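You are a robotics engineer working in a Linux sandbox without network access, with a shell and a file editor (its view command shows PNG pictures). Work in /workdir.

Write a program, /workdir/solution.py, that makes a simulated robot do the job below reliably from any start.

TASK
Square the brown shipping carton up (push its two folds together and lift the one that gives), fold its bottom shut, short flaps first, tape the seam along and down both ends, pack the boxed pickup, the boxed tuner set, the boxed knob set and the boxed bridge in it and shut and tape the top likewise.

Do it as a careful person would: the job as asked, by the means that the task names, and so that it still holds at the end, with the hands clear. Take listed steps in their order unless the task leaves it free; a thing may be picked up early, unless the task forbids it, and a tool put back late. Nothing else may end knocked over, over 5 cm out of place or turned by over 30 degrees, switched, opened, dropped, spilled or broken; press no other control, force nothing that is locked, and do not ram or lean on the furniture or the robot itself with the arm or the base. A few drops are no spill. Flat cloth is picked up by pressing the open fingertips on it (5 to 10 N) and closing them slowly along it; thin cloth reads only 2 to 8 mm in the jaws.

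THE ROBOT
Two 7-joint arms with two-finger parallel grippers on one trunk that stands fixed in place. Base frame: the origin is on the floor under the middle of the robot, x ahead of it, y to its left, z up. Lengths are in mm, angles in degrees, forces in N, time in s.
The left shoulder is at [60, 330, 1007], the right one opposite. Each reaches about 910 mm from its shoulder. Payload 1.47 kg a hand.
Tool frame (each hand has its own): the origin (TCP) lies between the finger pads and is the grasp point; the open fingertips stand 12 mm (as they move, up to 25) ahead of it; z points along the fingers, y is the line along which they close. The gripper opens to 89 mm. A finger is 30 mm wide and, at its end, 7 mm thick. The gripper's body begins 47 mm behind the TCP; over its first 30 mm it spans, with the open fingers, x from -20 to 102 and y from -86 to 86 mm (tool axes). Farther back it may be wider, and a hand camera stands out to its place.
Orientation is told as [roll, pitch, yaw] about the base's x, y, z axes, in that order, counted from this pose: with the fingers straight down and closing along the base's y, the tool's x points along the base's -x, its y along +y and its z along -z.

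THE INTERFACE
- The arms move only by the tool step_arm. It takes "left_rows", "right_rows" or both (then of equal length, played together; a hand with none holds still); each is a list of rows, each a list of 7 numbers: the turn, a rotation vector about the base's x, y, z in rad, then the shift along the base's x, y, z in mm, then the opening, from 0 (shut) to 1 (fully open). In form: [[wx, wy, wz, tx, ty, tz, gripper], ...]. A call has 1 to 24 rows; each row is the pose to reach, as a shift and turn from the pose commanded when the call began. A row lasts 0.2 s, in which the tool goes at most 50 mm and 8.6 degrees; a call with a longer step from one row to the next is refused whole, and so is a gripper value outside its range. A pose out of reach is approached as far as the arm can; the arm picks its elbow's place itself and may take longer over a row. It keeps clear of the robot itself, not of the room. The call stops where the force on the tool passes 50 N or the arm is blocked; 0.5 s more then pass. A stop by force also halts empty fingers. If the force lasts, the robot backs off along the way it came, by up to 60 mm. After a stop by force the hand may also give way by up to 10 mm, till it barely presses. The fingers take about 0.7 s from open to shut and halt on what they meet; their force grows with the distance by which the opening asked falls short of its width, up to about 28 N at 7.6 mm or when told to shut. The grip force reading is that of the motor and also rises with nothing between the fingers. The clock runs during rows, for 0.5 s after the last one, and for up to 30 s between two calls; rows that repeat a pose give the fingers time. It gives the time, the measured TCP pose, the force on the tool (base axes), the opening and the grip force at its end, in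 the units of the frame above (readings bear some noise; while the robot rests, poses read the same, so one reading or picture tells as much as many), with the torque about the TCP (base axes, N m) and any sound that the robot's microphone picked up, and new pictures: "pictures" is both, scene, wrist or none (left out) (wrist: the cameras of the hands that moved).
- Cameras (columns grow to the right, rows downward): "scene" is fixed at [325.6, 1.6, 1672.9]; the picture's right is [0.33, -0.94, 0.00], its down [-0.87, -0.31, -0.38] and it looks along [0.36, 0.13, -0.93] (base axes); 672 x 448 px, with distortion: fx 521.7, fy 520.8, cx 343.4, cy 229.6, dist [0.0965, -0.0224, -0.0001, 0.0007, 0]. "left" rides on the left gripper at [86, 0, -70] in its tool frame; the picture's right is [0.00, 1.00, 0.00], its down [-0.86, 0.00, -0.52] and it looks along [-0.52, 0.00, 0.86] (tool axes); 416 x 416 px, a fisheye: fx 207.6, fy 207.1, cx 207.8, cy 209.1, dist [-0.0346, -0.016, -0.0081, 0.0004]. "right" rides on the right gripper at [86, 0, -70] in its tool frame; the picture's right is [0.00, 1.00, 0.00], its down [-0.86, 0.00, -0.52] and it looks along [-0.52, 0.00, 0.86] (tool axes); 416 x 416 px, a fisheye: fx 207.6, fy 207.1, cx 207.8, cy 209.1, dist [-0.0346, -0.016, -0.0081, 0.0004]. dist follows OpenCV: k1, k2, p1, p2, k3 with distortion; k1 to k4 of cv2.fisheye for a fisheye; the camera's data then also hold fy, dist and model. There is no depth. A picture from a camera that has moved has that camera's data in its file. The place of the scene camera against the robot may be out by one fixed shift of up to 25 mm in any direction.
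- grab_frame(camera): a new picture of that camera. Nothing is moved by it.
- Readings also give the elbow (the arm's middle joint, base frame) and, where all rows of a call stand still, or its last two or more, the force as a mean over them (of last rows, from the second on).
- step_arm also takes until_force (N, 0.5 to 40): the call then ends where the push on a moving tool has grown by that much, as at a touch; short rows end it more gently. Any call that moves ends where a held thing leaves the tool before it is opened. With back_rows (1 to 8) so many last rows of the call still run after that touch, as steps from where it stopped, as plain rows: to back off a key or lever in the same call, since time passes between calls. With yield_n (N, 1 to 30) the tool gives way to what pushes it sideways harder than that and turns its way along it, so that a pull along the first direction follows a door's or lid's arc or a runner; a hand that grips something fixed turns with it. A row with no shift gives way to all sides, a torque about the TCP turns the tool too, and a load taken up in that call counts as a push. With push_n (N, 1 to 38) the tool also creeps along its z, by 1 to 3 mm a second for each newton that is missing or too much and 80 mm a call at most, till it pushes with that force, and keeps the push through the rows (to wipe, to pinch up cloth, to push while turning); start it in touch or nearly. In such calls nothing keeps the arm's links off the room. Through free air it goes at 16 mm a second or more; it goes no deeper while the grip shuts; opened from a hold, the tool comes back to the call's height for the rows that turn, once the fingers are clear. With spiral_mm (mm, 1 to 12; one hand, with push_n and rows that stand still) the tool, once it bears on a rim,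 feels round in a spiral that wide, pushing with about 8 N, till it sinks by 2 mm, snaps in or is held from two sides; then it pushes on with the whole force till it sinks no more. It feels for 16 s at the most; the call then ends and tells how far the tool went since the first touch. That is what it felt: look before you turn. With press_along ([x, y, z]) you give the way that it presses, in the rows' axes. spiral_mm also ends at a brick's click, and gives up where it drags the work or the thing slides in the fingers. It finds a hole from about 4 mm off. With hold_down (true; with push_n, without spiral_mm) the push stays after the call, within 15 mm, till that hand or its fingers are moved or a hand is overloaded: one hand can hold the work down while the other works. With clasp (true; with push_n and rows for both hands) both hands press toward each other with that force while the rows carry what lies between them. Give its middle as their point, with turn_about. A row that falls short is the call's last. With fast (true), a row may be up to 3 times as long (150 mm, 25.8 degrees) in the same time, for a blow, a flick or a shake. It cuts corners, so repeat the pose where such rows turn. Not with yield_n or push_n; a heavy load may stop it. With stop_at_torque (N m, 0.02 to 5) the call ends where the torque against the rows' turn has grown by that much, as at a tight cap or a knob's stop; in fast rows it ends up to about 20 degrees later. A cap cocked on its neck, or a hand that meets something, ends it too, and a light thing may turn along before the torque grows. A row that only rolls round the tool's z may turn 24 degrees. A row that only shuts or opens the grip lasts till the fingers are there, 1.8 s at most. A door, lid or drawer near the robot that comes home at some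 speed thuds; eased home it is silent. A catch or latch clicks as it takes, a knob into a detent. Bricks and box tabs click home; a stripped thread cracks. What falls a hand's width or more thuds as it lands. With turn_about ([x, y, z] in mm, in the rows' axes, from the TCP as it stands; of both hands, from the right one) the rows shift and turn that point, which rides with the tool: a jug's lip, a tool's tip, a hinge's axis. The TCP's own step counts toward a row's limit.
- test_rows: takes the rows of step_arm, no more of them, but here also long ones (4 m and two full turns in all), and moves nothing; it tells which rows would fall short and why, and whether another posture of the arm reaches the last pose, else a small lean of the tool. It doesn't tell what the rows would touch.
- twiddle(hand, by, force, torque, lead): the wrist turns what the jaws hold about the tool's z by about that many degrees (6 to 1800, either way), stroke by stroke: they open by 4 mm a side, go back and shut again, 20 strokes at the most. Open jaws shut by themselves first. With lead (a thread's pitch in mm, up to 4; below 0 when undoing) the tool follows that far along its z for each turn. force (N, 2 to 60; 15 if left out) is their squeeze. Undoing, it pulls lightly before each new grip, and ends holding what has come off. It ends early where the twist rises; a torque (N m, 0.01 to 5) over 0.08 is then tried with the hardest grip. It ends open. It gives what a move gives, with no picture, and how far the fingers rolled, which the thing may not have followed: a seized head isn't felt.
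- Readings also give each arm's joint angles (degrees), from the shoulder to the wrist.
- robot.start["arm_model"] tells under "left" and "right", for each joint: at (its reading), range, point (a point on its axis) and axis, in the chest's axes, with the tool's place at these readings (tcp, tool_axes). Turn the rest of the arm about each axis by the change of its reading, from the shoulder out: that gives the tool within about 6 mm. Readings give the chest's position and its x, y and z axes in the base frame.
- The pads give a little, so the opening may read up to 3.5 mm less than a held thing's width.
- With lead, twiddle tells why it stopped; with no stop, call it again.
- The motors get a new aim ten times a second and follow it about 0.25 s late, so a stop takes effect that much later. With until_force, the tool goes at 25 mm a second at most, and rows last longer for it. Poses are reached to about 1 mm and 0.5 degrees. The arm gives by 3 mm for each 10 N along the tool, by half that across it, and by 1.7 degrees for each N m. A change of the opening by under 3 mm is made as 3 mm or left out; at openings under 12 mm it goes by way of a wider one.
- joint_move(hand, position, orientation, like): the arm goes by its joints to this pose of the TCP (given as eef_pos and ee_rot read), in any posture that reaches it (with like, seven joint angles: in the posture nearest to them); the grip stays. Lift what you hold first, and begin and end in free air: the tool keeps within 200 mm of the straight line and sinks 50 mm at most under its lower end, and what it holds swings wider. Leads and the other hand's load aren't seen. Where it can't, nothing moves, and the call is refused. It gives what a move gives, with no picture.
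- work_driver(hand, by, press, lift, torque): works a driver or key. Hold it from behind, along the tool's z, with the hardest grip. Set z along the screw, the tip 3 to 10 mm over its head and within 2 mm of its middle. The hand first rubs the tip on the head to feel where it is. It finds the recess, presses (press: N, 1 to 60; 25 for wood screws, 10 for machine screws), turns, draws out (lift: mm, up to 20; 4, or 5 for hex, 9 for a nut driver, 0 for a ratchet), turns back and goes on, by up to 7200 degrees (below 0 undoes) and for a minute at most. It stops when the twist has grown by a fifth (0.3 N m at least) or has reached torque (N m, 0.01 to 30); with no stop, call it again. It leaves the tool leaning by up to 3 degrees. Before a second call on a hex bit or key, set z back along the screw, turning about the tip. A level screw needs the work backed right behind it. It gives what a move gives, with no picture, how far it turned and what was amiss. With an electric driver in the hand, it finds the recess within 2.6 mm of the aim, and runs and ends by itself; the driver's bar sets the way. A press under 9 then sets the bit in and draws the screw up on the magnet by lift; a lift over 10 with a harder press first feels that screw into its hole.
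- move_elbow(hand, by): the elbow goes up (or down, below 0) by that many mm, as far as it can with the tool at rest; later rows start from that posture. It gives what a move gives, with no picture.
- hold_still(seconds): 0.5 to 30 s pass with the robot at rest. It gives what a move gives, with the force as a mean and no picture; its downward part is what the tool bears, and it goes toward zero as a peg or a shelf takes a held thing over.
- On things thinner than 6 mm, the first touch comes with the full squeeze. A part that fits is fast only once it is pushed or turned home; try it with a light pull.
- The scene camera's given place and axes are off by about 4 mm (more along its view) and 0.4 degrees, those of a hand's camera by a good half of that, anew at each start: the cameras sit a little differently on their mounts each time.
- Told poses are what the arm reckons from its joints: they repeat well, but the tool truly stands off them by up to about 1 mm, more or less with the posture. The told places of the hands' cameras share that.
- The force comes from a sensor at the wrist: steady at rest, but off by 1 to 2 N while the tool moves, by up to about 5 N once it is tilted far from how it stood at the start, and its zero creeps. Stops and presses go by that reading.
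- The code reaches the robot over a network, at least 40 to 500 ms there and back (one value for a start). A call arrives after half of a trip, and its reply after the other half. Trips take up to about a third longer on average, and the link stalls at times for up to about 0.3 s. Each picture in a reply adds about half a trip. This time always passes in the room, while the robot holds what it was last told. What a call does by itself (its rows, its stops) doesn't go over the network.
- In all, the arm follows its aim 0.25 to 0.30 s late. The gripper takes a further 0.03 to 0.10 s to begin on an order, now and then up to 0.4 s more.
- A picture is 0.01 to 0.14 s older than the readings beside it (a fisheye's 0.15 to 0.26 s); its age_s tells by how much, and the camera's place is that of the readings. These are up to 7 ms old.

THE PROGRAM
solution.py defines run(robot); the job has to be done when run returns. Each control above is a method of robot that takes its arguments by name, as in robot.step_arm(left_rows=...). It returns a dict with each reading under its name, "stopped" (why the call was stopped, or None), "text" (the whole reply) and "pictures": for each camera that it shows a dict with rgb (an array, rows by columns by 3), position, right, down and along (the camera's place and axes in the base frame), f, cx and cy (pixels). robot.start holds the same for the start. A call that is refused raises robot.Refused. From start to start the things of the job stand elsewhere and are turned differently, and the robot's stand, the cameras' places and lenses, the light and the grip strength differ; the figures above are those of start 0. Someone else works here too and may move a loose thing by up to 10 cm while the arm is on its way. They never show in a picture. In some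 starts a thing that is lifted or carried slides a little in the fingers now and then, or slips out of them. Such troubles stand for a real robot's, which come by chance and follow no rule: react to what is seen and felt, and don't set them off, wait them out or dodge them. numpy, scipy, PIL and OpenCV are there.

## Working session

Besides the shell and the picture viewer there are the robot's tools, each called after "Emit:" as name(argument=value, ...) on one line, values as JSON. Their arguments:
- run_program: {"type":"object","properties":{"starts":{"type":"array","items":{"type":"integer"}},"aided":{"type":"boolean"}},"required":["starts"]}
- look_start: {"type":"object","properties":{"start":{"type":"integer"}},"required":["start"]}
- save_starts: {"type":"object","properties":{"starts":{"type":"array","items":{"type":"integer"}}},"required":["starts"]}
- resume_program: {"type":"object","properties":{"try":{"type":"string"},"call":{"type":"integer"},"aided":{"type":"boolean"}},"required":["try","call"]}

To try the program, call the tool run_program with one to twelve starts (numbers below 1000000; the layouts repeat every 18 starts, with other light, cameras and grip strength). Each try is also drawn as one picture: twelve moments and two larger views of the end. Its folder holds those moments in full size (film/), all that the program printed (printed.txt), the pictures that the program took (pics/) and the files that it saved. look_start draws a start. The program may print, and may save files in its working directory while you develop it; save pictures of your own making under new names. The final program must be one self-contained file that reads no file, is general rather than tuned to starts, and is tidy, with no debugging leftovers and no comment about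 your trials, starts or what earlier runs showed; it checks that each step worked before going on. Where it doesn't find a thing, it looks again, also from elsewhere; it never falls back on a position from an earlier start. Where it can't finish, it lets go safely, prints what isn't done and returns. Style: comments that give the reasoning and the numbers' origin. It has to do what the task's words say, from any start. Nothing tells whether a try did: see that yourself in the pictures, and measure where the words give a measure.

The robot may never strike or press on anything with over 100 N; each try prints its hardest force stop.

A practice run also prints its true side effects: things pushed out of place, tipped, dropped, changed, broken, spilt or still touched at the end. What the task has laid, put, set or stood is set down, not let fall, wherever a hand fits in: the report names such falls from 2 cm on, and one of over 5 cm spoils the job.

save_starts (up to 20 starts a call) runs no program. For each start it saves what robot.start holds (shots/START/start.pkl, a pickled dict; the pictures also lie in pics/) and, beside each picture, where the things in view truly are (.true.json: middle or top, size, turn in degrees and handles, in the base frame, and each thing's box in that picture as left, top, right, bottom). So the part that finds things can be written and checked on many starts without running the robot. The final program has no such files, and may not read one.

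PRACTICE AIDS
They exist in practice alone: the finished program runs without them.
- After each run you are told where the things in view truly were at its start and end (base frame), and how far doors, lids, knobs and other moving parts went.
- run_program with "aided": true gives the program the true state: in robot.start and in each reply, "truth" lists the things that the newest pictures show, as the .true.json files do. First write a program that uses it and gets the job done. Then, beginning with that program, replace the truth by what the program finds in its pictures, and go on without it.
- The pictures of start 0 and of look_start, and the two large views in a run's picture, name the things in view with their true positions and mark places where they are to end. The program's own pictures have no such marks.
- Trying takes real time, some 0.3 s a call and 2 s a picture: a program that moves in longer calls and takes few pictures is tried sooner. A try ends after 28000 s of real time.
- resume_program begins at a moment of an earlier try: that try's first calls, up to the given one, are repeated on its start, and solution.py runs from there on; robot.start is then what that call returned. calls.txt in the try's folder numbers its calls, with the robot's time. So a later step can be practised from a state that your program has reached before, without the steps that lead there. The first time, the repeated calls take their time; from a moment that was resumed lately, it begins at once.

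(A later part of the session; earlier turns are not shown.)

```bash
cd /workdir && sed -n 1,330p src/p3_steps.py
```

```text
# ------------------------------------------------------------------ the carton

def press(arms, hand, normal, force, free, stiffness, limit=12):
    """Go on against a surface until it pushes back with about `force`.

    `free` is the force read in free air. Tells how far the hand had to go.
    """
    gone = 0.0
    for _ in range(3 + limit // 4):
        missing = force - (arms.force(hand) - free) @ normal
        if abs(missing) < 0.25 * force:
            return gone
        step = float(np.clip(missing / stiffness, -4, 4))
        gone += step
        if abs(gone) > limit:
            break
        arms.move(**{hand: shifted(arms.aim[hand], -step * normal)})
    raise Trouble('the %s hand does not feel the surface where it was seen' % hand)


def on_top(flat, side, height):
    return tips(flat.at(0, 110 * side, height), leaning(side * flat.u), 0.7)


def beside_fold(flat, side, height):
    return tips(flat.at(0, (FLAT_WIDE + 8) * side, height), leaning(side * flat.u), 0.7, -PAD)


def slide_flat(arms, flat, goal):
    """Press on the flat carton's walls and take it along: pads grip twice as well as the table."""
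    # Along the line in which they close, the fingers give and creep by about 10 mm.
    goal = Place(*(goal.c + np.clip((goal.c - flat.c) @ flat.e, -10, 10) * flat.e), goal.yaw)
    free = {h: arms.force(h) for h in HANDS}
    arms.both(lambda s: on_top(flat, s, 2 * BOARD), mm=6)
    for h in HANDS:
        press(arms, h, Z, 7, free[h], 3)
    height = {side: arms.aim[h].p[2] - tip_length(0.7) - TABLE for h, side in HANDS.items()}
    arms.both(lambda s: [on_top(flat.towards(goal, k / 4), s, height[s]) for k in range(1, 5)], mm=10, degrees=2)
    arms.both(lambda s: on_top(goal, s, 60), mm=15)


def clasp(place, pitch, half):
    """Fingertips on both long walls, `half` from the middle, the hands pitched about u."""
    def pose(side):
        # Leaning out by 35 degrees clears the flaps. Pitched back, a hand also has to lean out
        # further than its shoulder lies, or it comes in line with its forearm and the wrist locks.
        out = side * place.u
        reach = from_shoulder('left' if side > 0 else 'right', place.c)
        most = np.clip(bearing((reach @ place.e, -reach @ out)) + 2, 35, 58)
        R = leaning(out, np.interp(pitch, [-25, 0], [most, 35]), up=cos(pitch) * Z + sin(pitch) * place.e)
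        return tips(place.c + half * out, R, 0.7, edge=-PAD)
    return pose


SQUEEZE = HALF_WIDE - 5     # the arms' give makes 5 mm about 10 N, ten times the carton's weight
TURN_HEIGHT = TABLE + 175   # the flaps' corners swing 165 round the middle of the walls


def pitches(back_at, ahead_at):
    """(strain, pitch back, pitch ahead) for a quarter turn between two places.

    Pitched back too far, a hand comes in line with its forearm; pitched ahead
    too far, it is out of reach.
    """
    def cost(back):
        return sum(strain(hand, clasp(place, pitch, SQUEEZE)(side)) for hand, side in HANDS.items()
                   for place, pitch in ((back_at, back), (ahead_at, back + 90))) + 0.01 * abs(back + 25)
    return min((cost(back), back, back + 90) for back in range(-50, -4, 5))


def lying_place(flat, mirror):
    """Where squaring up leaves the carton, on a short wall."""
    return Place(*flat.at(0, 25 * mirror, HALF_LONG), flat.yaw)


def quarter_turn(arms, start, goal, first, last):
    """Clasp the carton at `start`, lift it, pitch it and set it down at `goal`."""
    def through(steps, **speed):
        arms.both(lambda s: [clasp(*step)(s) for step in steps], **speed)

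    through([(start, first, SQUEEZE)], mm=4)
    arms.clasping = True
    carried = [(start.towards(goal, k / 15).raised(TURN_HEIGHT + 30 * sin(12 * k)), first + (last - first) * k / 15,
                SQUEEZE) for k in range(16)]
    through(carried + [(goal.raised(goal.c[2] + 12), last, SQUEEZE)], mm=20)
    down = goal.raised(goal.c[2] - 3)
    through([(down, last, SQUEEZE)], mm=4)
    arms.clasping = False
    through([(down, last, HALF_WIDE + 6), (down, last, HALF_WIDE + 25)], mm=7)


def square_up(arms, flat, mirror, goal):
    """Open the flat carton to a tube and stand it at `goal`, bottom up.

    `mirror` is 1 where the short panel on top lies to the left, else -1.
    The carton is a four-bar linkage. Pushed together, both folds rise round the
    crease beneath. Its creases keep only about 0.6 of a bend, so they are bent
    on to 135 degrees before the tube is rolled on to a short wall.
    """
    u = mirror * flat.u

    def folds(opened, tilt, squeeze, sink, long_lean, short_lean, shift):
        crease = flat.c + (shift - 30) * u + 3 * Z
        give = 3 * min(1, opened / 60) - squeeze
        long = crease + 210 * (cos(tilt) * u + sin(tilt) * Z) + give * u
        short = crease + 150 * (sin(opened - tilt) * Z - cos(opened - tilt) * u) - give * u
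        long[2] = max(long[2] - sink / 3, TABLE + 2)
        short[2] = max(short[2] - sink, TABLE + 2 + 2 * PAD * sin(short_lean))
        return {mirror: tips(long, leaning(u, long_lean), 0.7, -PAD),
                -mirror: tips(short, leaning(-u, short_lean), 0.7, -PAD)}

    def through(stages, **speed):
        arms.both(lambda s: [folds(*stage)[s] for stage in stages], **speed)

    def span():
        return norm(arms.pose('left').p - arms.pose('right').p)

    def push():
        return (arms.force('left') - arms.force('right')) @ flat.u / 2

    if arms.both(lambda s: beside_fold(flat, s, 2), mm=5, until=6):
        raise Trouble('a finger came down on something beside the folds')
    # Lying flat, the linkage is near its dead point. It starts to give, slowly, at about 30 N
    # once the folds are free to rise. If it only comes up as a plank, it is laid down and
    # taken afresh: pushed harder in the air, it would snap open and hit the table.
    arms.clasping = True
    for force in (35, 39, 41):
        squeeze = 17
        for _ in range(5):
            through([(0, 0, squeeze, 0, 0, 0, 0)], mm=5)
            if push() > force - 1.5:
                break
            squeeze += min(4, (force + 1 - push()) / 2)     # a millimetre a side adds about 2 N
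        flat_span = span()
        through([(opened, opened * 5 / 12, squeeze, 0, 0, 0, 0) for opened in (3, 6, 6, 6, 6, 6, 8, 10, 12, 12, 12, 15, 18)])
        if push() < 10:                     # this far open, it still pushes back with over 20 N
            arms.clasping = False
            raise Trouble('the folds slipped out of the fingers')
        if span() < flat_span - 2.2:        # half of what 18 degrees make
            break
        through([(0, 0, give, 0, 0, 0, 0) for give in (10, -6)], mm=6)
    else:
        raise Trouble('the folds did not give')
    through([(24, 10, squeeze - 4, 0, 0, 0, 0)] * 4)
    through([(30, 12.5, 10, 3, 0, 0, 0), (36, 15, 5, 6, 0, 0, 0),
             (42, 18, 3, 7, 0, 0, 0), (60, 26, 2, 8, 4, 4, 15), (75, 33, 2, 9, 8, 8, 30), (90, 41, 2, 10, 12, 12, 50),
             (105, 50, 2, 10, 12, 12, 70), (120, 59, 2, 10, 12, 12, 90), (135, 68, 2, 10, 12, 12, 110),
             (137, 69, 2, 10, 12, 12, 110)], mm=20, degrees=4)
    through([(135, 76, 2, 10, 12, 22, 120), (126, 82, 2, 10, 12, 28, 125), (116, 87, 2, 10, 12, 32, 130)],
            mm=20, degrees=4)
    through([(108, 89, 2, 10, 12, 32, 130), (100, 90, 2, 10, 12, 32, 130), (95, 90, 2, 10, 12, 32, 130)],
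            mm=20, degrees=4)
    # The upper fingers rest in the groove of their corner. Leaning by more than
    # their angle of friction (under 45 degrees), they slide out of it and down the wall.
    through([(95, 90, 2, 10, lean, 32, 130) for lean in (28, 44, 60)], degrees=6)
    through([(95, 90, 2, 55, 60, 32, 130)], mm=4)
    # It would sag the way it came, so the hand on that side stays while the other moves up.
    free = 'right' if mirror == 1 else 'left'
    arms.move(mm=4, **{free: shifted(arms.aim[free], 15 * Z - 25 * u)})
    lying = lying_place(flat, mirror)
    first, last = pitches(*(lying, goal)[::mirror])[1:][::mirror]
    steps = [(60, 0.2, 82, 100), (40, 0.45, 81, 100), (20, 0.7, 80, 95), (0, 1, 80, 90)]
    arms.both(lambda s: [clasp(lying.raised(lying.c[2] + up), share * first, guard if s == mirror else other)(s)
                         for up, share, guard, other in steps], mm=20, degrees=5)
    quarter_turn(arms, lying, goal, first, last)


def turn_over(arms, carton, goal):
    """Two quarter turns, holding the walls 20 mm from their middle towards the open top.

    That keeps the hands above the gun and the boxes when the carton stands low.
    """
    _, last, first = pitches(goal, carton)
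    lying = Place(*goal.at(-30)[:2], TABLE + HALF_LONG, goal.yaw)
    for start, end in ((carton.raised(ON_FLAPS - 20), lying), (lying, goal.raised(UPRIGHT + 20))):
        arms.both(lambda s: [clasp(start.raised(start.c[2] + 70), 20, HALF_WIDE + 40)(s),
                             clasp(start, first, HALF_WIDE + 12)(s)], mm=25)
        quarter_turn(arms, start, end, first, last)


def slide_carton(arms, carton, goal):
    """Clasp the standing carton and slide it over the table."""
    start, end = (place.raised(carton.c[2] + 20) for place in (carton, goal))
    arms.both(lambda s: [clasp(start.raised(start.c[2] + 150), 0, HALF_WIDE + 40)(s),
                         clasp(start, 0, HALF_WIDE + 12)(s)], mm=25)
    arms.both(clasp(start, 0, SQUEEZE), mm=4)
    arms.both(lambda s: [clasp(start.towards(end, k / 3), 0, SQUEEZE)(s) for k in (1, 2, 3)], mm=12, degrees=3)
    arms.both(lambda s: [clasp(end, 0, HALF_WIDE + off)(s) for off in (6, 25)], mm=7)


def on_flap(carton, out, hinge, rise_, angle, along):
    """A point on the outside of a flap bent in by `angle`, and the normal there."""
    normal = cos(angle) * out + sin(angle) * Z
    point = carton.c + hinge * out + rise_ * Z + along * (cos(angle) * Z - sin(angle) * out)
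    return point + BOARD / 2 * normal, normal


def end_hands(carton):
    """The hand for each end of the carton: the far one goes to the nearer arm."""
    return {1: 'left', -1: 'right'} if carton.c[1] > 0 else {1: 'right', -1: 'left'}


def fold_short_flaps(arms, carton, deepest):
    """Bend in one short flap and then the other, the free hand backing the light carton.

    They keep about half of a bend, so they go well past flat. The fingers sweep the
    whole arc from upright, which meets a flap from outside however far it is bent.
    """
    hands = end_hands(carton)
    # Both lean back, for reach and to miss each other; the near one as far as its flap lets it.
    backing = {1: leaning(carton.e, -8), -1: leaning(carton.e, -45)}

    def flap(end, angle, along, off=0):
        point, normal = on_flap(carton, end * carton.e, SHORT_HINGE, SHORT_RISE, angle, along)
        R = leaning(carton.e, -15)
        if end < 0:     # 7 degrees towards its own arm is all that the long flaps leave room for
            R = turn(carton.e, -7 * HANDS[hands[end]]) @ leaning(carton.e, np.interp(angle, [80, 125], [-48, -25]))
        return touching(point + off * normal, normal, R, 0.0)

    def wall(end, off, up=0):
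        return touching(carton.at(end * (HALF_LONG + off), 0, 30 + up), end * carton.e, backing[end], 0.0)

    def aside(end, pose):
        return shifted(pose, 110 * HANDS[hands[end]] * carton.u)

    def fold(end):
        arms.move(mm=12, **{hands[end]: [flap(end, a, 62) for a in np.linspace(0, 60, 8)]})
        # From here on the push is mostly downward. The way back follows the same arc,
        # because going straight up would drag the carton along.
        way = [flap(end, a, 62 - (a - 60) / 10) for a in np.linspace(60, deepest[end], 8)]
        arms.move(mm=12, **{hands[end]: way + way[-1:] * 3, hands[-end]: wall(-end, 30)})
        arms.move(mm=20, **{hands[end]: way[::-2] + [flap(end, 40, 62), flap(end, 10, 80, 10)]})

    first = flap(1, 0, 62, 18)
    arms.move(**{hands[1]: [aside(1, flap(1, 0, 115, 20)), shifted(first, 25 * Z), first],
                 hands[-1]: [aside(-1, wall(-1, 50, 130)), wall(-1, 30, 30), wall(-1, 12)]})
    arms.move(mm=6, **{hands[-1]: wall(-1, 1)})
    fold(1)
    arms.move(mm=25, **{hands[1]: [wall(1, 18, 50), wall(1, 12)],
                        hands[-1]: [flap(-1, 0, 40, 35), flap(-1, 0, 62, 15)]})
    arms.move(mm=6, **{hands[1]: wall(1, 2)})
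    fold(-1)
    arms.move(**{hands[end]: aside(end, flap(end, 0, 115, 20)) for end in (1, -1)})


def fold_long_flaps(arms, carton, starts):
    """Crease the long flaps one after the other while the short ones are held down."""
    def edge(side, angle, up):
        point, _ = on_flap(carton, side * carton.u, LONG_HINGE, LONG_RISE, angle, LONG_FLAP)
        return tips(point + up * Z, leaning(side * carton.u, 15 + max(0, angle) * 2 / 3), 0.7, edge=-4)

    def face(side, angle, along, off=0):
        point, normal = on_flap(carton, side * carton.u, LONG_HINGE, LONG_RISE, angle, along)
        return touching(point + off * normal, normal, leaning(side * carton.u, 45), 0.7)

    def crease(hand, start):
        # Pushed on its face, the flap would shove the light carton away. Pressed
        # on its top edge, it folds with little push to the side.
        side = HANDS[hand]
        angles = np.linspace(start, max(45, start), 12)
        arms.move(mm=12, **{hand: [edge(side, start, 6)] + [edge(side, angle, -3.5) for angle in angles]})
        arms.move(mm=12, **{hand: [face(side, *step) for step in ((55, 66), (65, 60), (75, 56), (85, 54), (95, 54))]})

    def over_short_flaps(height):
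        return tips(carton.at(0, 32, SHORT_RISE + height), leaning(carton.u), 1.0)

    arms.move(left=[over_short_flaps(130), over_short_flaps(60)],
              right=[edge(-1, starts[1], 60), edge(-1, starts[1], 20)])
    arms.move(mm=10, left=over_short_flaps(2))
    crease('right', starts[1])
    # The right flap now holds the short ones, and the right hand the carton.
    arms.move(left=[over_short_flaps(115), edge(1, starts[0], 40), edge(1, starts[0], 20)])
    crease('left', starts[0])
    arms.both(lambda s: [face(s, angle, 54) for angle in (75, 60, 45, 30)] + [face(s, 20, 90, 50)], mm=20)


def holding_pose(carton, height):
    """A finger over each long flap at the near end, 30 mm from the seam.

    The hand leans away to the near left, which leaves the far half to the gun.
    """
    return tips(carton.at(-57, 0, LID + height), leaning(turn(Z, 129) @ carton.e, 45), 1.0, edge=PAD)


def hold_shut(arms, carton):
    """The left hand holds both long flaps down."""
    above = holding_pose(carton, 70)
    # Leaning sideways first keeps the hand out of line with its forearm, where the wrist is singular.
    arms.move(left=[Pose(above.p + 40 * Z, leaning(carton.u, 45)), above])
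    free = arms.force('left')
    arms.move(mm=10, left=holding_pose(carton, -5))
    press(arms, 'left', Z, 13, free, 2)


# ------------------------------------------------------------------ the gun

# The gun's pitch: the angle from the seam ahead of it (towards the robot) up to
# its handle. The blade meets the surface under the roller from 47 degrees on
# where the roller runs down a wall, so it passes the near wall at less.
FAR_PITCH, NEAR_PITCH = 102, 35
# The gun is heavy, rolls when it falls and lives by the table's edge, so
# it is carried low: with its roller 12 mm over the highest box.
LOW = TABLE + 36 + 12 + ROLLER_RADIUS


def gun_pose(roller, e, pitch):
    """The pose of a gun that stands on edge with its roller's middle at `roller`."""
    x = cos(pitch) * e - sin(pitch) * Z
    R = axes(np.cross(Z, e), x)
    return Pose(roller - R @ ROLLER, R)


def gun_grasp(place):
    return Pose(place.c + 2 * Z, leaning(place.e), 0.55)


class Gun:
    """The tape gun, from when the right hand takes it until it is put back."""

    def __init__(self, arms, eyes):
        self.arms, self.eyes = arms, eyes
        self.home = None        # where it was first found
        self.seat = None        # its pose in the tool frame; None while it is only shifted
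        self.carton = None      # what it is working on

    def move(self, poses, **speed):
        """Move the gun, rather than the hand, through the poses."""
        turns = [pose.R @ self.seat.R.T for pose in poses]
```

```bash
cd /workdir && sed -n 330,600p src/p3_steps.py
```

```text
        turns = [pose.R @ self.seat.R.T for pose in poses]
        self.arms.move(right=[Pose(pose.p - R @ self.seat.p, R) for pose, R in zip(poses, turns)], **speed)

    def check_seat(self, most=math.inf):
        """See how it now sits in the jaws; its roller may have strayed by `most` mm."""
        # The roll is out of the camera's sight only if the grip is near the handle's end.
        self.seat = self.eyes.gun_seat(self.seat) or Pose(85 * X, np.eye(3))
        if norm(self.seat.p + self.seat.R @ ROLLER - ROLLER) > most:
            raise Trouble('the gun has slid in the jaws')

    @staticmethod
    def rolling_up(place):
        """From lying to upright. Lifted flat, its weight would swing it down in the
        jaws, so it is first rolled up on the table over the rim of its roller."""
        pivot = place.at(0, -ROLLER[1] - ROLLER_RADIUS, -GUN_HALF - 2)
        rolled = [Pose(pivot + turn(place.e, a) @ (place.c - pivot), turn(place.e, a) @ leaning(place.e))
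                  for a in (0, 5, 15, 25, 35, 45, 55, 70)]
        return rolled[:-1] + [Pose(rolled[-2].p + 30 * Z, rolled[-1].R), gun_pose(place.raised(LOW).at(105, -10), place.e, 40)]

    def grasp(self, pose):
        arms = self.arms
        if arms.move(mm=5, until=6, right=pose):
            raise Trouble('the fingers came down on the gun')
        arms.grip('right', 0.0)
        if abs(arms.width('right') - 2 * HANDLE_HALF + 2) > 3:
            arms.grip('right', pose.grip)
            raise Trouble("the jaws did not find the gun's handle")
        arms.holding['right'] = 'gun'
        self.seat = self.carton = None

    def release(self):
        self.arms.holding['right'] = None
        self.arms.grip('right', 0.55)
        self.arms.move(right=shifted(self.arms.aim['right'], 120 * Z))

    def take(self, place):
        self.grasp(gun_grasp(place))
        self.seat = Pose(2 * Z, np.eye(3))
        self.move(self.rolling_up(place)[1:], mm=25, degrees=5)
        self.check_seat(18)

    def put_back(self):
        if self.carton:
            self.lift_off()
        way = self.rolling_up(self.home)[::-1]
        self.move(way[:1], mm=30, degrees=6)
        self.check_seat()
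        self.move(way[1:], mm=20, degrees=5)
        self.release()

    def lift_off(self):
        """From anywhere along the strip: off the carton, and down at its right."""
        hand, carton = self.arms.aim['right'], self.carton
        gun = Pose(hand.p + hand.R @ self.seat.p, hand.R @ self.seat.R)
        along, _, up = (gun.p + gun.R @ ROLLER - carton.c) @ carton.R
        gun = shifted(gun, 18 * np.sign(along) * (abs(along) > HALF_LONG - 10) * carton.e)
        self.move([gun], mm=6)
        if along > HALF_LONG - 10:
            way = [shifted(gun, max(0, LOW - carton.c[2] - up) * Z), gun_pose(carton.raised(LOW).at(150, -150), carton.e, 75)]
        else:
            way = [shifted(gun, max(0, LID + 32 - up) * Z), gun_pose(carton.at(0, -130, LID + 32), carton.e, 45),
                   gun_pose(carton.raised(LOW).at(40, -155), carton.e, 45)]
        with contextlib.suppress(FellShort):        # short of the last pose, it is still clear of the carton
            self.move(way, mm=30, degrees=6)
        self.carton = None

    def relay(self, grasp, start, goal):
        """Take the lying gun just over the table from one place to another, round the side that the wrist allows."""
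        def pose(share, turned, up):
            R = turn(Z, share * turned)
            return Pose(start.towards(goal, share).at(z=up) + R @ (grasp.p - start.c), R @ grasp.R)

        def heading(pose):
            return twist('right', pose) + bearing(from_shoulder('right', pose.p))

        self.grasp(grasp)
        turned = heading(pose(1, goal.yaw - start.yaw, 0)) - heading(grasp)
        self.arms.move(mm=15, degrees=4, right=[pose(k / 8, turned, 10) for k in range(9)] + [pose(1, turned, 0)])
        self.release()

    def tape(self, carton):
        """One strip: up the far wall, along the seam, down the near wall, cut."""
        arms, e = self.arms, carton.e
        error = np.zeros(3)     # what the roller felt: where the carton is, against where it was seen

        def roller(along, up, pitch, facing, force):
            """The roller on the carton at (along, up), where its surface is turned by
            `facing` from the far wall's (0) over the top's (90) to the near wall's (180)."""
            normal = cos(facing) * e + sin(facing) * Z
            pose = gun_pose(carton.at(along, 0, up) + ROLLER_RADIUS * normal + error, e, pitch)
            # Arm and grip give at the roller: 1.6 N/mm along the gun and 0.59 across
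            # it, and the gun's own weight lowers it by up to 3 mm.
            x, y = pose.R[:, 0], pose.R[:, 1]
            return shifted(pose, -force * (x * (normal @ x) / 1.6 + y * (normal @ y) / 0.59) - 3 * cos(pitch) * y)

        def feel(facing, pitch, force, limit=12):
            """Press on with this force. On the top that corrects the height, elsewhere the place along the seam."""
            normal = cos(facing) * e + sin(facing) * Z
            across = sin(pitch + facing) ** 2
            gone = press(arms, 'right', normal, force, free, 1 / (across / 0.59 + (1 - across) / 1.6), limit)
            error[:] -= gone * (Z if facing == 90 else e / cos(facing))

        def behind(aside, height):
            return touching(carton.at(50, aside, top + height), Z, leaning(carton.u, 30), 0.6)

        top, foot = LID, LID - 50
        self.move([gun_pose(carton.raised(LOW).at(150, -150), e, 75), gun_pose(carton.raised(LOW).at(140, -20), e, 95)],
                  mm=30, degrees=6)
        self.carton = carton
        self.check_seat(18)
        self.move([roller(HALF_LONG + 14, foot, FAR_PITCH, 0, 0)], mm=20)
        self.check_seat(18)
        free = arms.force('right')
        # The tape takes from about 4 N on. Across the gun, 6.5 N would pry the jaws open.
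        self.move([roller(HALF_LONG, foot, FAR_PITCH, 0, 5.6)], mm=4)
        feel(0, FAR_PITCH, 5.6)
        self.move([roller(HALF_LONG, top - 8, 100, 0, 5.6)], mm=8)
        if 'rip' not in arms.heard:
            raise Trouble('no tape came off the roll')
        self.move([roller(HALF_LONG, top - 2, 100, 0, 5)]
                  + [roller(HALF_LONG - 1, top, 100 - f / 3, f, 5 + f / 60) for f in range(15, 91, 15)]
                  + [roller(35, top, 64, 90, 6.5)], mm=8, degrees=4)
        self.check_seat(45)
        feel(90, 64, 6.5)
        # The tape now holds the flaps. The left hand makes way for the gun and then
        # holds the carton behind it, on the seam, so that the roller can't turn it.
        held = arms.aim['left']
        arms.move(left=[shifted(held, 40 * Z + 20 * carton.u), shifted(held, 50 * Z + 110 * carton.u), behind(130, 50)])
        self.move([roller(-30, top, 52, 90, 6), roller(-90, top, 42, 90, 5.5)], mm=10, degrees=4)
        arms.move(left=[behind(8, 30), behind(8, 12)])
        unloaded = arms.force('left')
        arms.move(mm=5, left=behind(8, -6))
        press(arms, 'left', Z, 15, unloaded, 2.5)
        feel(90, 42, 5.5)
        # Pushed up, the roller gives way towards the top, so under load it would hang on
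        # the near edge. It goes round ever more lightly, and presses on again just below.
        self.move([roller(1 - HALF_LONG, top, 45 - facing / 18, facing, force)
                   for facing, force in ((90, 5), (105, 4), (120, 3), (135, 2), (150, 1), (165, 0))]
                  + [roller(-HALF_LONG - 3, top - 5, NEAR_PITCH, 180, 0)], mm=5, degrees=4)
        # The carton may give way here, so both pushes are set afresh on the way down.
        for up in (top - 8, top - 29, foot):
            self.move([roller(-HALF_LONG, up, NEAR_PITCH, 180, 6.2)], mm=6)
            press(arms, 'left', Z, 15, unloaded, 2.5)
            feel(180, NEAR_PITCH, 6.2, 28)
        for pitch in (48, 55, 60, 65):
            self.move([roller(-HALF_LONG, foot, pitch, 180, 5.5)], degrees=3)
            if 'snap' in arms.heard:
                break
        else:
            raise Trouble('the blade did not cut the tape')
        self.lift_off()
        arms.move(left=behind(60, 80))


# ------------------------------------------------------------------ the boxes

GRIP_DEPTH = 15     # the knuckles of a hand that sets a box on the floor are then level with the hinges
HAND_BACK = 60      # a box's end sticks out this far behind the fingers, just beyond the hand's back
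INSIDE_LONG = HALF_LONG - BOARD
CEILING = UPRIGHT + SHORT_RISE - BOARD / 2      # the underside of the shut short flaps
CARRY_HEIGHT = 1000.0


def slide_box(arms, hand, first, last):
    """Press on a box's top and take it along."""
    free = arms.force(hand)
    arms.move(mm=5, **{hand: shifted(first, -2 * Z)})
    press(arms, hand, Z, 6, free, 2.2)
    arms.move(mm=12, **{hand: shifted(arms.aim[hand], last.p - first.p)})
    arms.move(**{hand: [shifted(last, 20 * Z), over(hand, last)]})


def over(hand, pose, height=CARRY_HEIGHT):
    return within_reach(hand, shifted(pose, (height - pose.p[2]) * Z))


def grasp_box(arms, hand, box, grasp):
    wide = box.size[1]
    if arms.move(mm=5, until=5, **{hand: grasp}):
        raise Trouble('the fingers came down on the ' + box.name)
    arms.grip(hand, (wide - 5.5) / JAWS)        # about 20 N, which spares the thin card
    if abs(arms.width(hand) - wide) > 3.5:
        arms.grip(hand, grasp.grip)
        raise Trouble('the jaws did not find the ' + box.name)
    arms.holding[hand] = box.name
    lifted = Pose(grasp.p, grasp.R)
    arms.move(mm=25, **{hand: [shifted(lifted, 60 * Z), over(hand, lifted)]})


def return_box(arms, hand, grasp):
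    """Set a held box down where it was taken."""
    held = Pose(grasp.p, grasp.R)
    arms.move(**{hand: over(hand, arms.aim[hand])})
    arms.move(**{hand: arms.swing(hand, over(hand, held)) + [shifted(held, 40 * Z)]})
    arms.move(mm=5, until=5, **{hand: shifted(held, -3 * Z)})
    arms.holding[hand] = None
    arms.grip(hand, grasp.grip)


def stack_pose(carton, size, end, level, gap):
    """The hand's pose that sets a box on `level`, `gap` from the wall at that end.

    The camera is over the carton's middle. Between the rigid walls the knuckles
    let the jaws open to 54 mm, and to 57 with the hand 14 degrees askew, which
    the 52 mm pickup needs to come free.
    """
    _, wide, high = size
    skew = 14 if wide > 51 else 0
    point = carton.at(end * (INSIDE_LONG - gap - HAND_BACK * cos(skew) - wide / 2 * sin(skew)))
    point[2] = level + high - GRIP_DEPTH
    R = leaning(turn(Z, skew) @ (-end * carton.e))
    return Pose(tips(point, R, wide / JAWS).p, R)


def entry_pose(seat, level):
    """Over the seat, with the box 12 mm above the open flaps."""
    return shifted(seat, (UPRIGHT + LONG_RISE + LONG_FLAP + 12 - level) * Z)


def set_box(arms, hand, box, carton, end, level, slack):
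    """Lower the box until it is borne, at most `slack` over `level`, and let go.

    Tells on what level it rests, or None if it met something higher up and is still held.
    """
    wide = box.size[1]
    clear = stack_pose(carton, box.size, end, level, 14)
    # The two lower boxes leave 10 mm between them only if each lies against its end
    # wall. So each is moved up to the wall, which at worst pushes the carton a little.
    seat = stack_pose(carton, box.size, end, level, -2 if level < FLOOR + 10 else 5)
    arms.move(mm=20, **{hand: entry_pose(clear, level)})
    if not arms.move(mm=8, until=6, **{hand: shifted(clear, max(FLOOR + 50 - level, 15) * Z)}):
        arms.move(mm=5, **{hand: shifted(seat, max(FLOOR + 46 - level, 12) * Z)})
        arms.move(mm=5, until=6, **{hand: shifted(seat, -12 * Z)})
    short = arms.pose(hand).p[2] - seat.p[2]
    if short > slack:
        arms.move(mm=15, **{hand: entry_pose(arms.aim[hand], level + short)})
        return None
    arms.holding[hand] = None
    arms.grip(hand, (wide + 3.3) / JAWS)
    arms.move(mm=8, **{hand: shifted(arms.aim[hand], 24 * Z)})
    # Once the fingers are over the box they shut, which draws the knuckles in from the flaps.
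    arms.grip(hand, min(0.3, (wide - 8) / JAWS))
    if arms.width(hand) > wide - 5:
        arms.holding[hand] = box.name
        raise Trouble('the %s came up with the fingers' % box.name)
    arms.move(mm=20, **{hand: [shifted(arms.aim[hand], -14 * end * carton.e + 20 * Z), over(hand, clear)]})
    # Up to 14 mm come from the box sitting lower in the jaws, not from what it rests on.
    return level + short * (short > 14)
```

```bash
cd /workdir && cat src/p4_run.py
```

```text
# ------------------------------------------------------------------ the job

# Places (x, y of the left hand, lean ahead) from which the two cameras together see the whole bench.
VIEWPOINTS = (520, 200, 0), (600, 150, 25), (560, 420, 25), (430, 300, 0)


def viewpoint(x, y, lean):
    return lambda side: Pose(np.array([x, y * side, 1060.0]), turn(Y, -lean) @ leaning(side * Y), 1.0)


def end_view(carton, end, hand):
    """A pose from which a camera sees the tape on an end wall."""
    out = HANDS[hand] * carton.u
    if end > 0:
        return within_reach(hand, Pose(carton.at(125, 0, LID + 60) + 70 * out, leaning(out + carton.e), 1.0))
    return Pose(carton.at(-195, 0, LID + 65), turn(carton.u, -25) @ leaning(out + 0.1 * carton.e), 1.0)


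class Job:
    """The steps in their order. Each is checked by sight, and tried again if it has not worked."""

    def __init__(self, robot):
        self.arms = Arms(robot)
        self.eyes = Eyes(robot, self.arms)
        self.gun = Gun(self.arms, self.eyes)
        self.bench, self.unseen = None, []
        self.flat = self.site = self.carton = None      # where the carton lies, where it is to stand, where it stands
        self.flaps, self.views = OPEN, []               # the last look at the standing carton
        self.levels = {1: FLOOR, -1: FLOOR}             # the top of the stack at each end
        self.grasp = self.seat = None                   # where the box in work was taken, and where it was left
        self.strips = 0                                 # strips laid on this seam without trouble
        self.retrying = False                           # whether the step in work has been tried before

    def steps(self):
        """(what, how, check) of each step."""
        def shutting(end):
            return [('fold the short %s flaps' % end, self.fold_short, partial(self.creased, ('far', 'near'), 36)),
                    ('fold the long %s flaps' % end, self.fold_long, partial(self.creased, ('left', 'right'), 28)),
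                    ('tape the %s' % end, self.tape, self.taped),
                    ('put the gun back', self.restore_gun, self.gun_at_home)]

        return [('square the carton up', self.square, self.stands), *shutting('bottom'),
                ('turn the carton over', self.turn_over, self.upright),
                *(('pack the ' + name, partial(self.pack, name), partial(self.packed, name)) for name in BOXES),
                *shutting('top')]

    def achieve(self, what, how, check):
        def attempt(action):
            try:
                return action()
            except Trouble as trouble:
                print('Trying to %s: %s.' % (what, trouble))
                self.let_go()
                self.survey()
                return False

        for tries in range(8):
            self.retrying = tries > 0
            attempt(how)
            if attempt(check):
                return
        raise Trouble('eight tries to %s failed' % what)

    def let_go(self):
        """Set down whatever is held, and take both hands up."""
        arms = self.arms
        for _ in range(3):
            try:
                if arms.clasping:
                    arms.clasping = False
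                    lowest = min(hand_outline(pose)[:, 2].min() for pose in arms.aim.values())
                    arms.move(mm=5, until=5, **{h: shifted(pose, min(0, TABLE + 3 - lowest) * Z) for h, pose in arms.aim.items()})
                    apart = 25 * unit((arms.aim['left'].p - arms.aim['right'].p) * (1, 1, 0))
                    arms.move(mm=6, **{h: shifted(arms.aim[h], side * apart) for h, side in HANDS.items()})
                if arms.holding['right'] == 'gun':
                    self.gun.put_back() if self.gun.seat else self.gun.release()
                for hand in HANDS:
                    if arms.holding[hand]:
                        return_box(arms, hand, self.grasp)
                # A hand draws back along its fingers, unless it bears on the carton and would drag that along.
                arms.move(mm=8, **{h: shifted(pose, 25 * (Z if arms.force(h)[2] > 6 else -pose.R[:, 2]))
                                   for h, pose in arms.aim.items() if pose.p[2] < 1000})
                self.rise()
                return
            except Trouble as trouble:
                print('Letting go: %s.' % trouble)

    # Looking

    def rise(self):
        height = (self.carton.c[2] if self.carton else ON_FLAPS) + LONG_RISE + LONG_FLAP + 40
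        self.arms.move(**{h: over(h, pose, height) for h, pose in self.arms.aim.items() if pose.p[2] < height - 1})

    def travel(self, pose):
        """Both hands go up over the flaps, and on to `pose(side)`."""
        self.rise()
        try:
            self.arms.move(**{h: self.arms.swing(h, pose(side)) for h, side in HANDS.items()})
        except FellShort:       # a joint is at its limit, and only another posture gets there
            for hand, side in HANDS.items():
                self.arms.joint_move(hand, pose(side))
            self.arms.both(pose)
        for hand in HANDS:
            self.arms.elbow_up(hand)

    def wake(self):
        first = viewpoint(*VIEWPOINTS[0])
        for hand, side in HANDS.items():
            self.arms.joint_move(hand, first(side))
        self.arms.both(first)
        for hand in HANDS:
            self.eyes.calibrate(hand)
        self.survey()
        self.need(*self.unseen)
        self.gun.home = self.bench.gun

    def survey(self):
        """Find all that lies on the bench, from one viewpoint after another as long as something is missing."""
        views = []
        standing = [self.carton.corners(HALF_LONG, HALF_WIDE, LONG_RISE + LONG_FLAP)] if self.carton else []
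        self.unseen = ['gun', *(self.bench.boxes if self.bench else BOXES), *(() if self.carton else ['carton'])]
        for point in VIEWPOINTS:
            self.travel(viewpoint(*point))
            views += self.eyes.views(standing)
            self.bench = self.bench or find_bench(views)
            if self.bench:
                # Glare in one view spoils its blend with the others, so the newest two are also tried alone.
                # A doubtful match counts only once all the views are in.
                for some, least in ((views[-2:], 0.65), (views, 0.6 if point is VIEWPOINTS[-1] else 0.65)):
                    self.unseen = [name for name in self.unseen if not self.spot(name, some, self.bench.area, least)]
                self.unseen += self.bench.mistaken(self.unseen)
            if not self.unseen:
                return

    def spot(self, name, views, area, least=0.65):
        """Look for a thing in an area, and note and tell where it is seen. `least` is the score asked of a box."""
        bench = self.bench
        if name == 'carton':
            seen = find_flat(views, area, self.flat)
            self.flat = seen or self.flat
        elif name == 'gun':
            seen = find_gun(views, area, bench.gun)
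            bench.gun = seen or bench.gun
        else:
            seen = find_box(views, area, name, bench.gun, bench.boxes[name], bool(self.grasp), least)
            bench.boxes[name] = seen or bench.boxes[name]
        return seen

    def need(self, *names):
        missing = [name for name in names if name in self.unseen]
        if missing:
            raise Trouble('not to be seen: ' + ', '.join(missing))

    def approach(self, name, last, radius, **stops):
        """Go down to a thing, looking at each stop, since someone may move it. Tells just where it is."""
        for poses in zip(*stops.values()):
            self.arms.move(**dict(zip(stops, poses)))
            # From close up the hand's shade dulls the edges, but a match counts only at the thing's last place.
            seen = self.spot(name, [self.eyes.view(hand) for hand in stops], around(last, radius), 0.5)
            if not seen or seen.off(last) > 12:
                raise Trouble('the %s is no longer where it was' % name)
        return seen

    def look(self, *states):
        """Look at the standing carton from both sides, or else from above; its flaps may be in these states."""
        last = self.carton
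        for pose in (lambda side: Pose(last.at(0, 100 * side, 215), leaning(side * last.u, 25), 1.0),
                     viewpoint(*VIEWPOINTS[0])):
            self.travel(pose)
            if self.see(self.eyes.views(), *states):
                return
        raise Trouble('the carton is not to be seen as it should stand')

    def see(self, views, *states):
        found = find_carton(views, self.carton, states)
        if found:
            (self.carton, self.flaps), self.views = found, views
        return bool(found)

    def bends(self, names):
        return [flap_angle(self.views, self.carton, self.flaps, name) for name in names]

    # The carton

    def square(self):
        arms, self.site = self.arms, None
        for _ in range(5):
            self.need('carton')
            mirror = 1 if self.flat.e[0] > 0 else -1
            flat = Place(*self.flat.c, wrap(self.flat.yaw, 180))
            site = self.bench.taping_place(ON_FLAPS)
            goal = self.bench.squaring_place(flat, mirror, site)
            stop = on_top if goal.off(flat) > 1 else beside_fold
            seen = self.approach('carton', self.flat, 300, **{h: [on_top(flat, side, 85)] for h, side in HANDS.items()})
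            flat = Place(*seen.c, wrap(seen.yaw, 180))
            arms.both(lambda side: [stop(flat, side, 85), stop(flat, side, 22)])
            if stop is beside_fold:
                self.site = site
                square_up(arms, flat, mirror, site)
                return
            slide_flat(arms, flat, goal)
            self.survey()
        raise Trouble('it does not slide to where the fingers have room')

    def stands(self):
        if not self.site:
            return False
        self.carton = self.site
        try:
            self.look(OPEN)
        except Trouble:
            self.carton = None
            raise
        return True

    def fold_short(self):
        if self.carton.c[2] < ON_FLAPS - 1:
            self.site = self.bench.taping_place(UPRIGHT, self.carton)
            self.shift(self.site)
        self.look(OPEN, HALF_FOLDED)
        # Over a stack, a flap can go past flat only until its edge comes down on the box.
        deepest = {end: min(125, 94 + math.degrees(math.asin(min(1, (CEILING - level) / SHORT_FLAP))))
                   for end, level in self.levels.items()}
        fold_short_flaps(self.arms, self.carton, deepest)

    def fold_long(self):
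        self.strips = 0
        fold_long_flaps(self.arms, self.carton, self.bends(('left', 'right')) if self.retrying else (0, 0))

    def creased(self, names, least):
        self.look(OPEN, HALF_FOLDED, FOLDED)
        return min(self.bends(names)) > least

    def turn_over(self):
        self.look(SHUT)
        turn_over(self.arms, self.carton, self.site)
        self.carton = self.site.raised(UPRIGHT)

    def upright(self):
        if self.carton.c[2] > UPRIGHT + 1:
            return False
        self.look(OPEN)
        return True

    def shift(self, goal):
        if goal is not self.carton:
            self.look(self.flaps)
            slide_carton(self.arms, self.carton, goal)
            self.carton = goal
            self.look(self.flaps)

    # The tape

    def ready_gun(self):
        """A gun that has fallen is first laid as the hand needs it."""
        for _ in range(3):
            self.need('gun')
            if self.bench.gun_is_ready(self.carton):
                return
            arms, way = self.arms, self.bench.way_to_gun(self.carton)
            if not way:
                break
            grasp, goal = way
            self.rise()
            self.park('left')
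            arms.move(right=arms.swing('right', over('right', grasp, max(CARRY_HEIGHT, arms.aim['right'].p[2]))))
            arms.elbow_up('right')
            arms.move(mm=25, right=[shifted(grasp, -k * grasp.R[:, 2]) for k in (90, 50)])
            self.gun.relay(grasp, self.bench.gun, goal)
            self.survey()
        raise Trouble('the gun lies where the hand cannot take it')

    def fetch_gun(self):
        arms, place = self.arms, self.bench.gun
        above = Pose(place.at(30, 0, 150), leaning(place.e), 0.55)
        arms.move(right=[Pose(above.p + 100 * Z, leaning(place.e - place.u), 0.55), above])
        arms.elbow_up('right')
        place = self.approach('gun', place, 240, right=[above, shifted(gun_grasp(place), 65 * Z)])
        arms.move(right=shifted(gun_grasp(place), 50 * Z))
        self.gun.take(place)

    def return_gun(self):
        self.gun.put_back()
        if not self.spot('gun', [self.eyes.view('right')], around(self.gun.home, 240)):
            raise Trouble('the gun is not where it was laid')

    def gun_at_home(self):
        gun, home = self.bench.gun, self.gun.home
        return 'gun' not in self.unseen and max(norm(gun.at(*corner) - home.at(*corner)) for corner in ((-100, 0), (100, 80))) < 30

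    def restore_gun(self):
        if not self.gun_at_home():
            self.ready_gun()
            self.fetch_gun()
            self.return_gun()

    def tape(self):
        self.ready_gun()
        self.look(FOLDED, SHUT)
        if self.carton.off(self.site) > 20:     # folding alone moves it by under 10 mm
            self.shift(self.site)
        hold_shut(self.arms, self.carton)
        if not self.see(self.eyes.views(), SHUT):
            raise Trouble('the flaps are not shut under the hand')
        self.fetch_gun()
        self.gun.tape(self.carton)
        self.strips += 1
        self.return_gun()

    def taped(self):
        self.look(FOLDED, SHUT)
        carton = self.carton
        if self.flaps is not SHUT or not tape_shows(self.views, carton.at(-100, 0, LID), carton.at(100, 0, LID), carton.u):
            return False
        hands = min((dict(zip((1, -1), order)) for order in itertools.permutations(HANDS)),
                    key=lambda hands: sum(strain(hand, end_view(carton, end, hand)) for end, hand in hands.items()))
        self.arms.move(**{hand: self.arms.swing(hand, end_view(carton, end, hand)) for end, hand in hands.items()})
        ends = [tape_shows([self.eyes.view(hand)], *(carton.at(end * HALF_LONG, 0, LID - down) for down in (6, 38)), carton.u)
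                for end, hand in hands.items()]
        # In the walls' shade the tape can be too faint to see. Two strips laid by feel will do then.
        return all(ends) or self.strips > 1

    # The boxes

    def park(self, hand):
        """A hand makes room for the other, and keeps the carton in view."""
        side = HANDS[hand]
        pose = Pose(self.carton.at(-60, 230 * side, 230), leaning(side * self.carton.u, 20), 1.0)
        if norm(pose.p - self.arms.aim[hand].p) > 30:
            self.arms.move(**{hand: self.arms.swing(hand, pose)})

    def fetch(self, name):
        """Grasp a box and lift it, after making room for the hand if need be. Tells which hand has it."""
        arms, bench = self.arms, self.bench
        for _ in range(10):
            self.need(name)
            box, way = bench.boxes[name], bench.way_to(name, self.carton)
            if not way:
                goal = bench.packing_place(name, self.carton)
                if not goal:
                    break
                self.shift(goal)
                continue
            hand, pose, pulled = way
            self.park(OTHER[hand])
            arms.move(**{hand: arms.swing(hand, over(hand, pose))})
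            seen = self.approach(name, box, 130, **{hand: [over(hand, pose, TABLE + 150), shifted(pose, 33 * Z)]})
            pose = moved_with(pose, box, seen)
            arms.move(**{hand: shifted(pose, 28 * Z)})
            if not pulled:
                self.grasp = pose
                grasp_box(arms, hand, seen, pose)
                return hand
            slide_box(arms, hand, pose, pulled)
            if not self.spot(name, [self.eyes.view(hand)], around(seen, 290)):
                self.survey()
        raise Trouble('no hand gets at it')

    def stow(self, hand, box):
        """Set a held box on its own stack or, if something is in the way there, wherever the flaps will shut over it."""
        arms, own = self.arms, BOXES[box.name][1]
        for end, lenient in ((own, False), (own, True), (-own, True)):
            level = self.levels[end]
            arms.move(**{hand: arms.swing(hand, over(hand, stack_pose(self.carton, box.size, end, level, 14)))})
            held = arms.pose(hand)
            load = held.p + np.array(list(itertools.product((-HAND_BACK, 45), (-28, 28), (8, 50)))) @ held.R.T
            if not self.see(self.eyes.views([load]), OPEN):
                raise Trouble('the carton is not to be seen')
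            level = set_box(arms, hand, box, self.carton, end, level, CEILING - 4 - level - box.size[2] if lenient else 14)
            if level:
                return end, level
        raise Trouble('something in the carton is in its way')

    def pack(self, name):
        hand = self.fetch(name)
        try:
            self.seat = (hand, *self.stow(hand, self.bench.boxes[name]))
        except Dropped as drop:
            self.survey()
            if name in self.unseen and self.carton.gap(drop.where[None], HALF_LONG, HALF_WIDE) < 30:
                self.seat = hand, BOXES[name][1], self.levels[BOXES[name][1]]
            raise

    def packed(self, name):
        """The box shows where it was set, or it was last over the carton and is nowhere on the bench."""
        if not self.seat:
            return False
        (hand, end, level), box, self.seat = self.seat, self.bench.boxes[name], None
        views = self.eyes.views()
        self.see(views, OPEN)
        pose = stack_pose(self.carton, box.size, end, level, 2)
        x, y, _ = pose.p + (box.size[0] / 2 - HAND_BACK) * pose.R[:, 0]
        guesses = (box.at_place(Place(x, y, level + box.size[2] / 2, bearing(pose.R[:, 0]) + half)) for half in (0, 180))
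        if best_of((fit_box([views[hand == 'right']], guess, 15, 15) for guess in guesses), 0.62):
            self.levels[end] = level + box.size[2]
        else:
            self.survey()
            if name not in self.unseen:
                return False
        self.grasp = None
        del self.bench.boxes[name]
        return True


def run(robot):
    job = Job(robot)
    to_do = job.steps()
    try:
        job.wake()
        while to_do:
            job.achieve(*to_do[0])
            del to_do[0]
    except Trouble as trouble:
        print('Stopped: %s. Not done: %s.' % (trouble, '; '.join(step[0] for step in to_do)))
    job.let_go()
```

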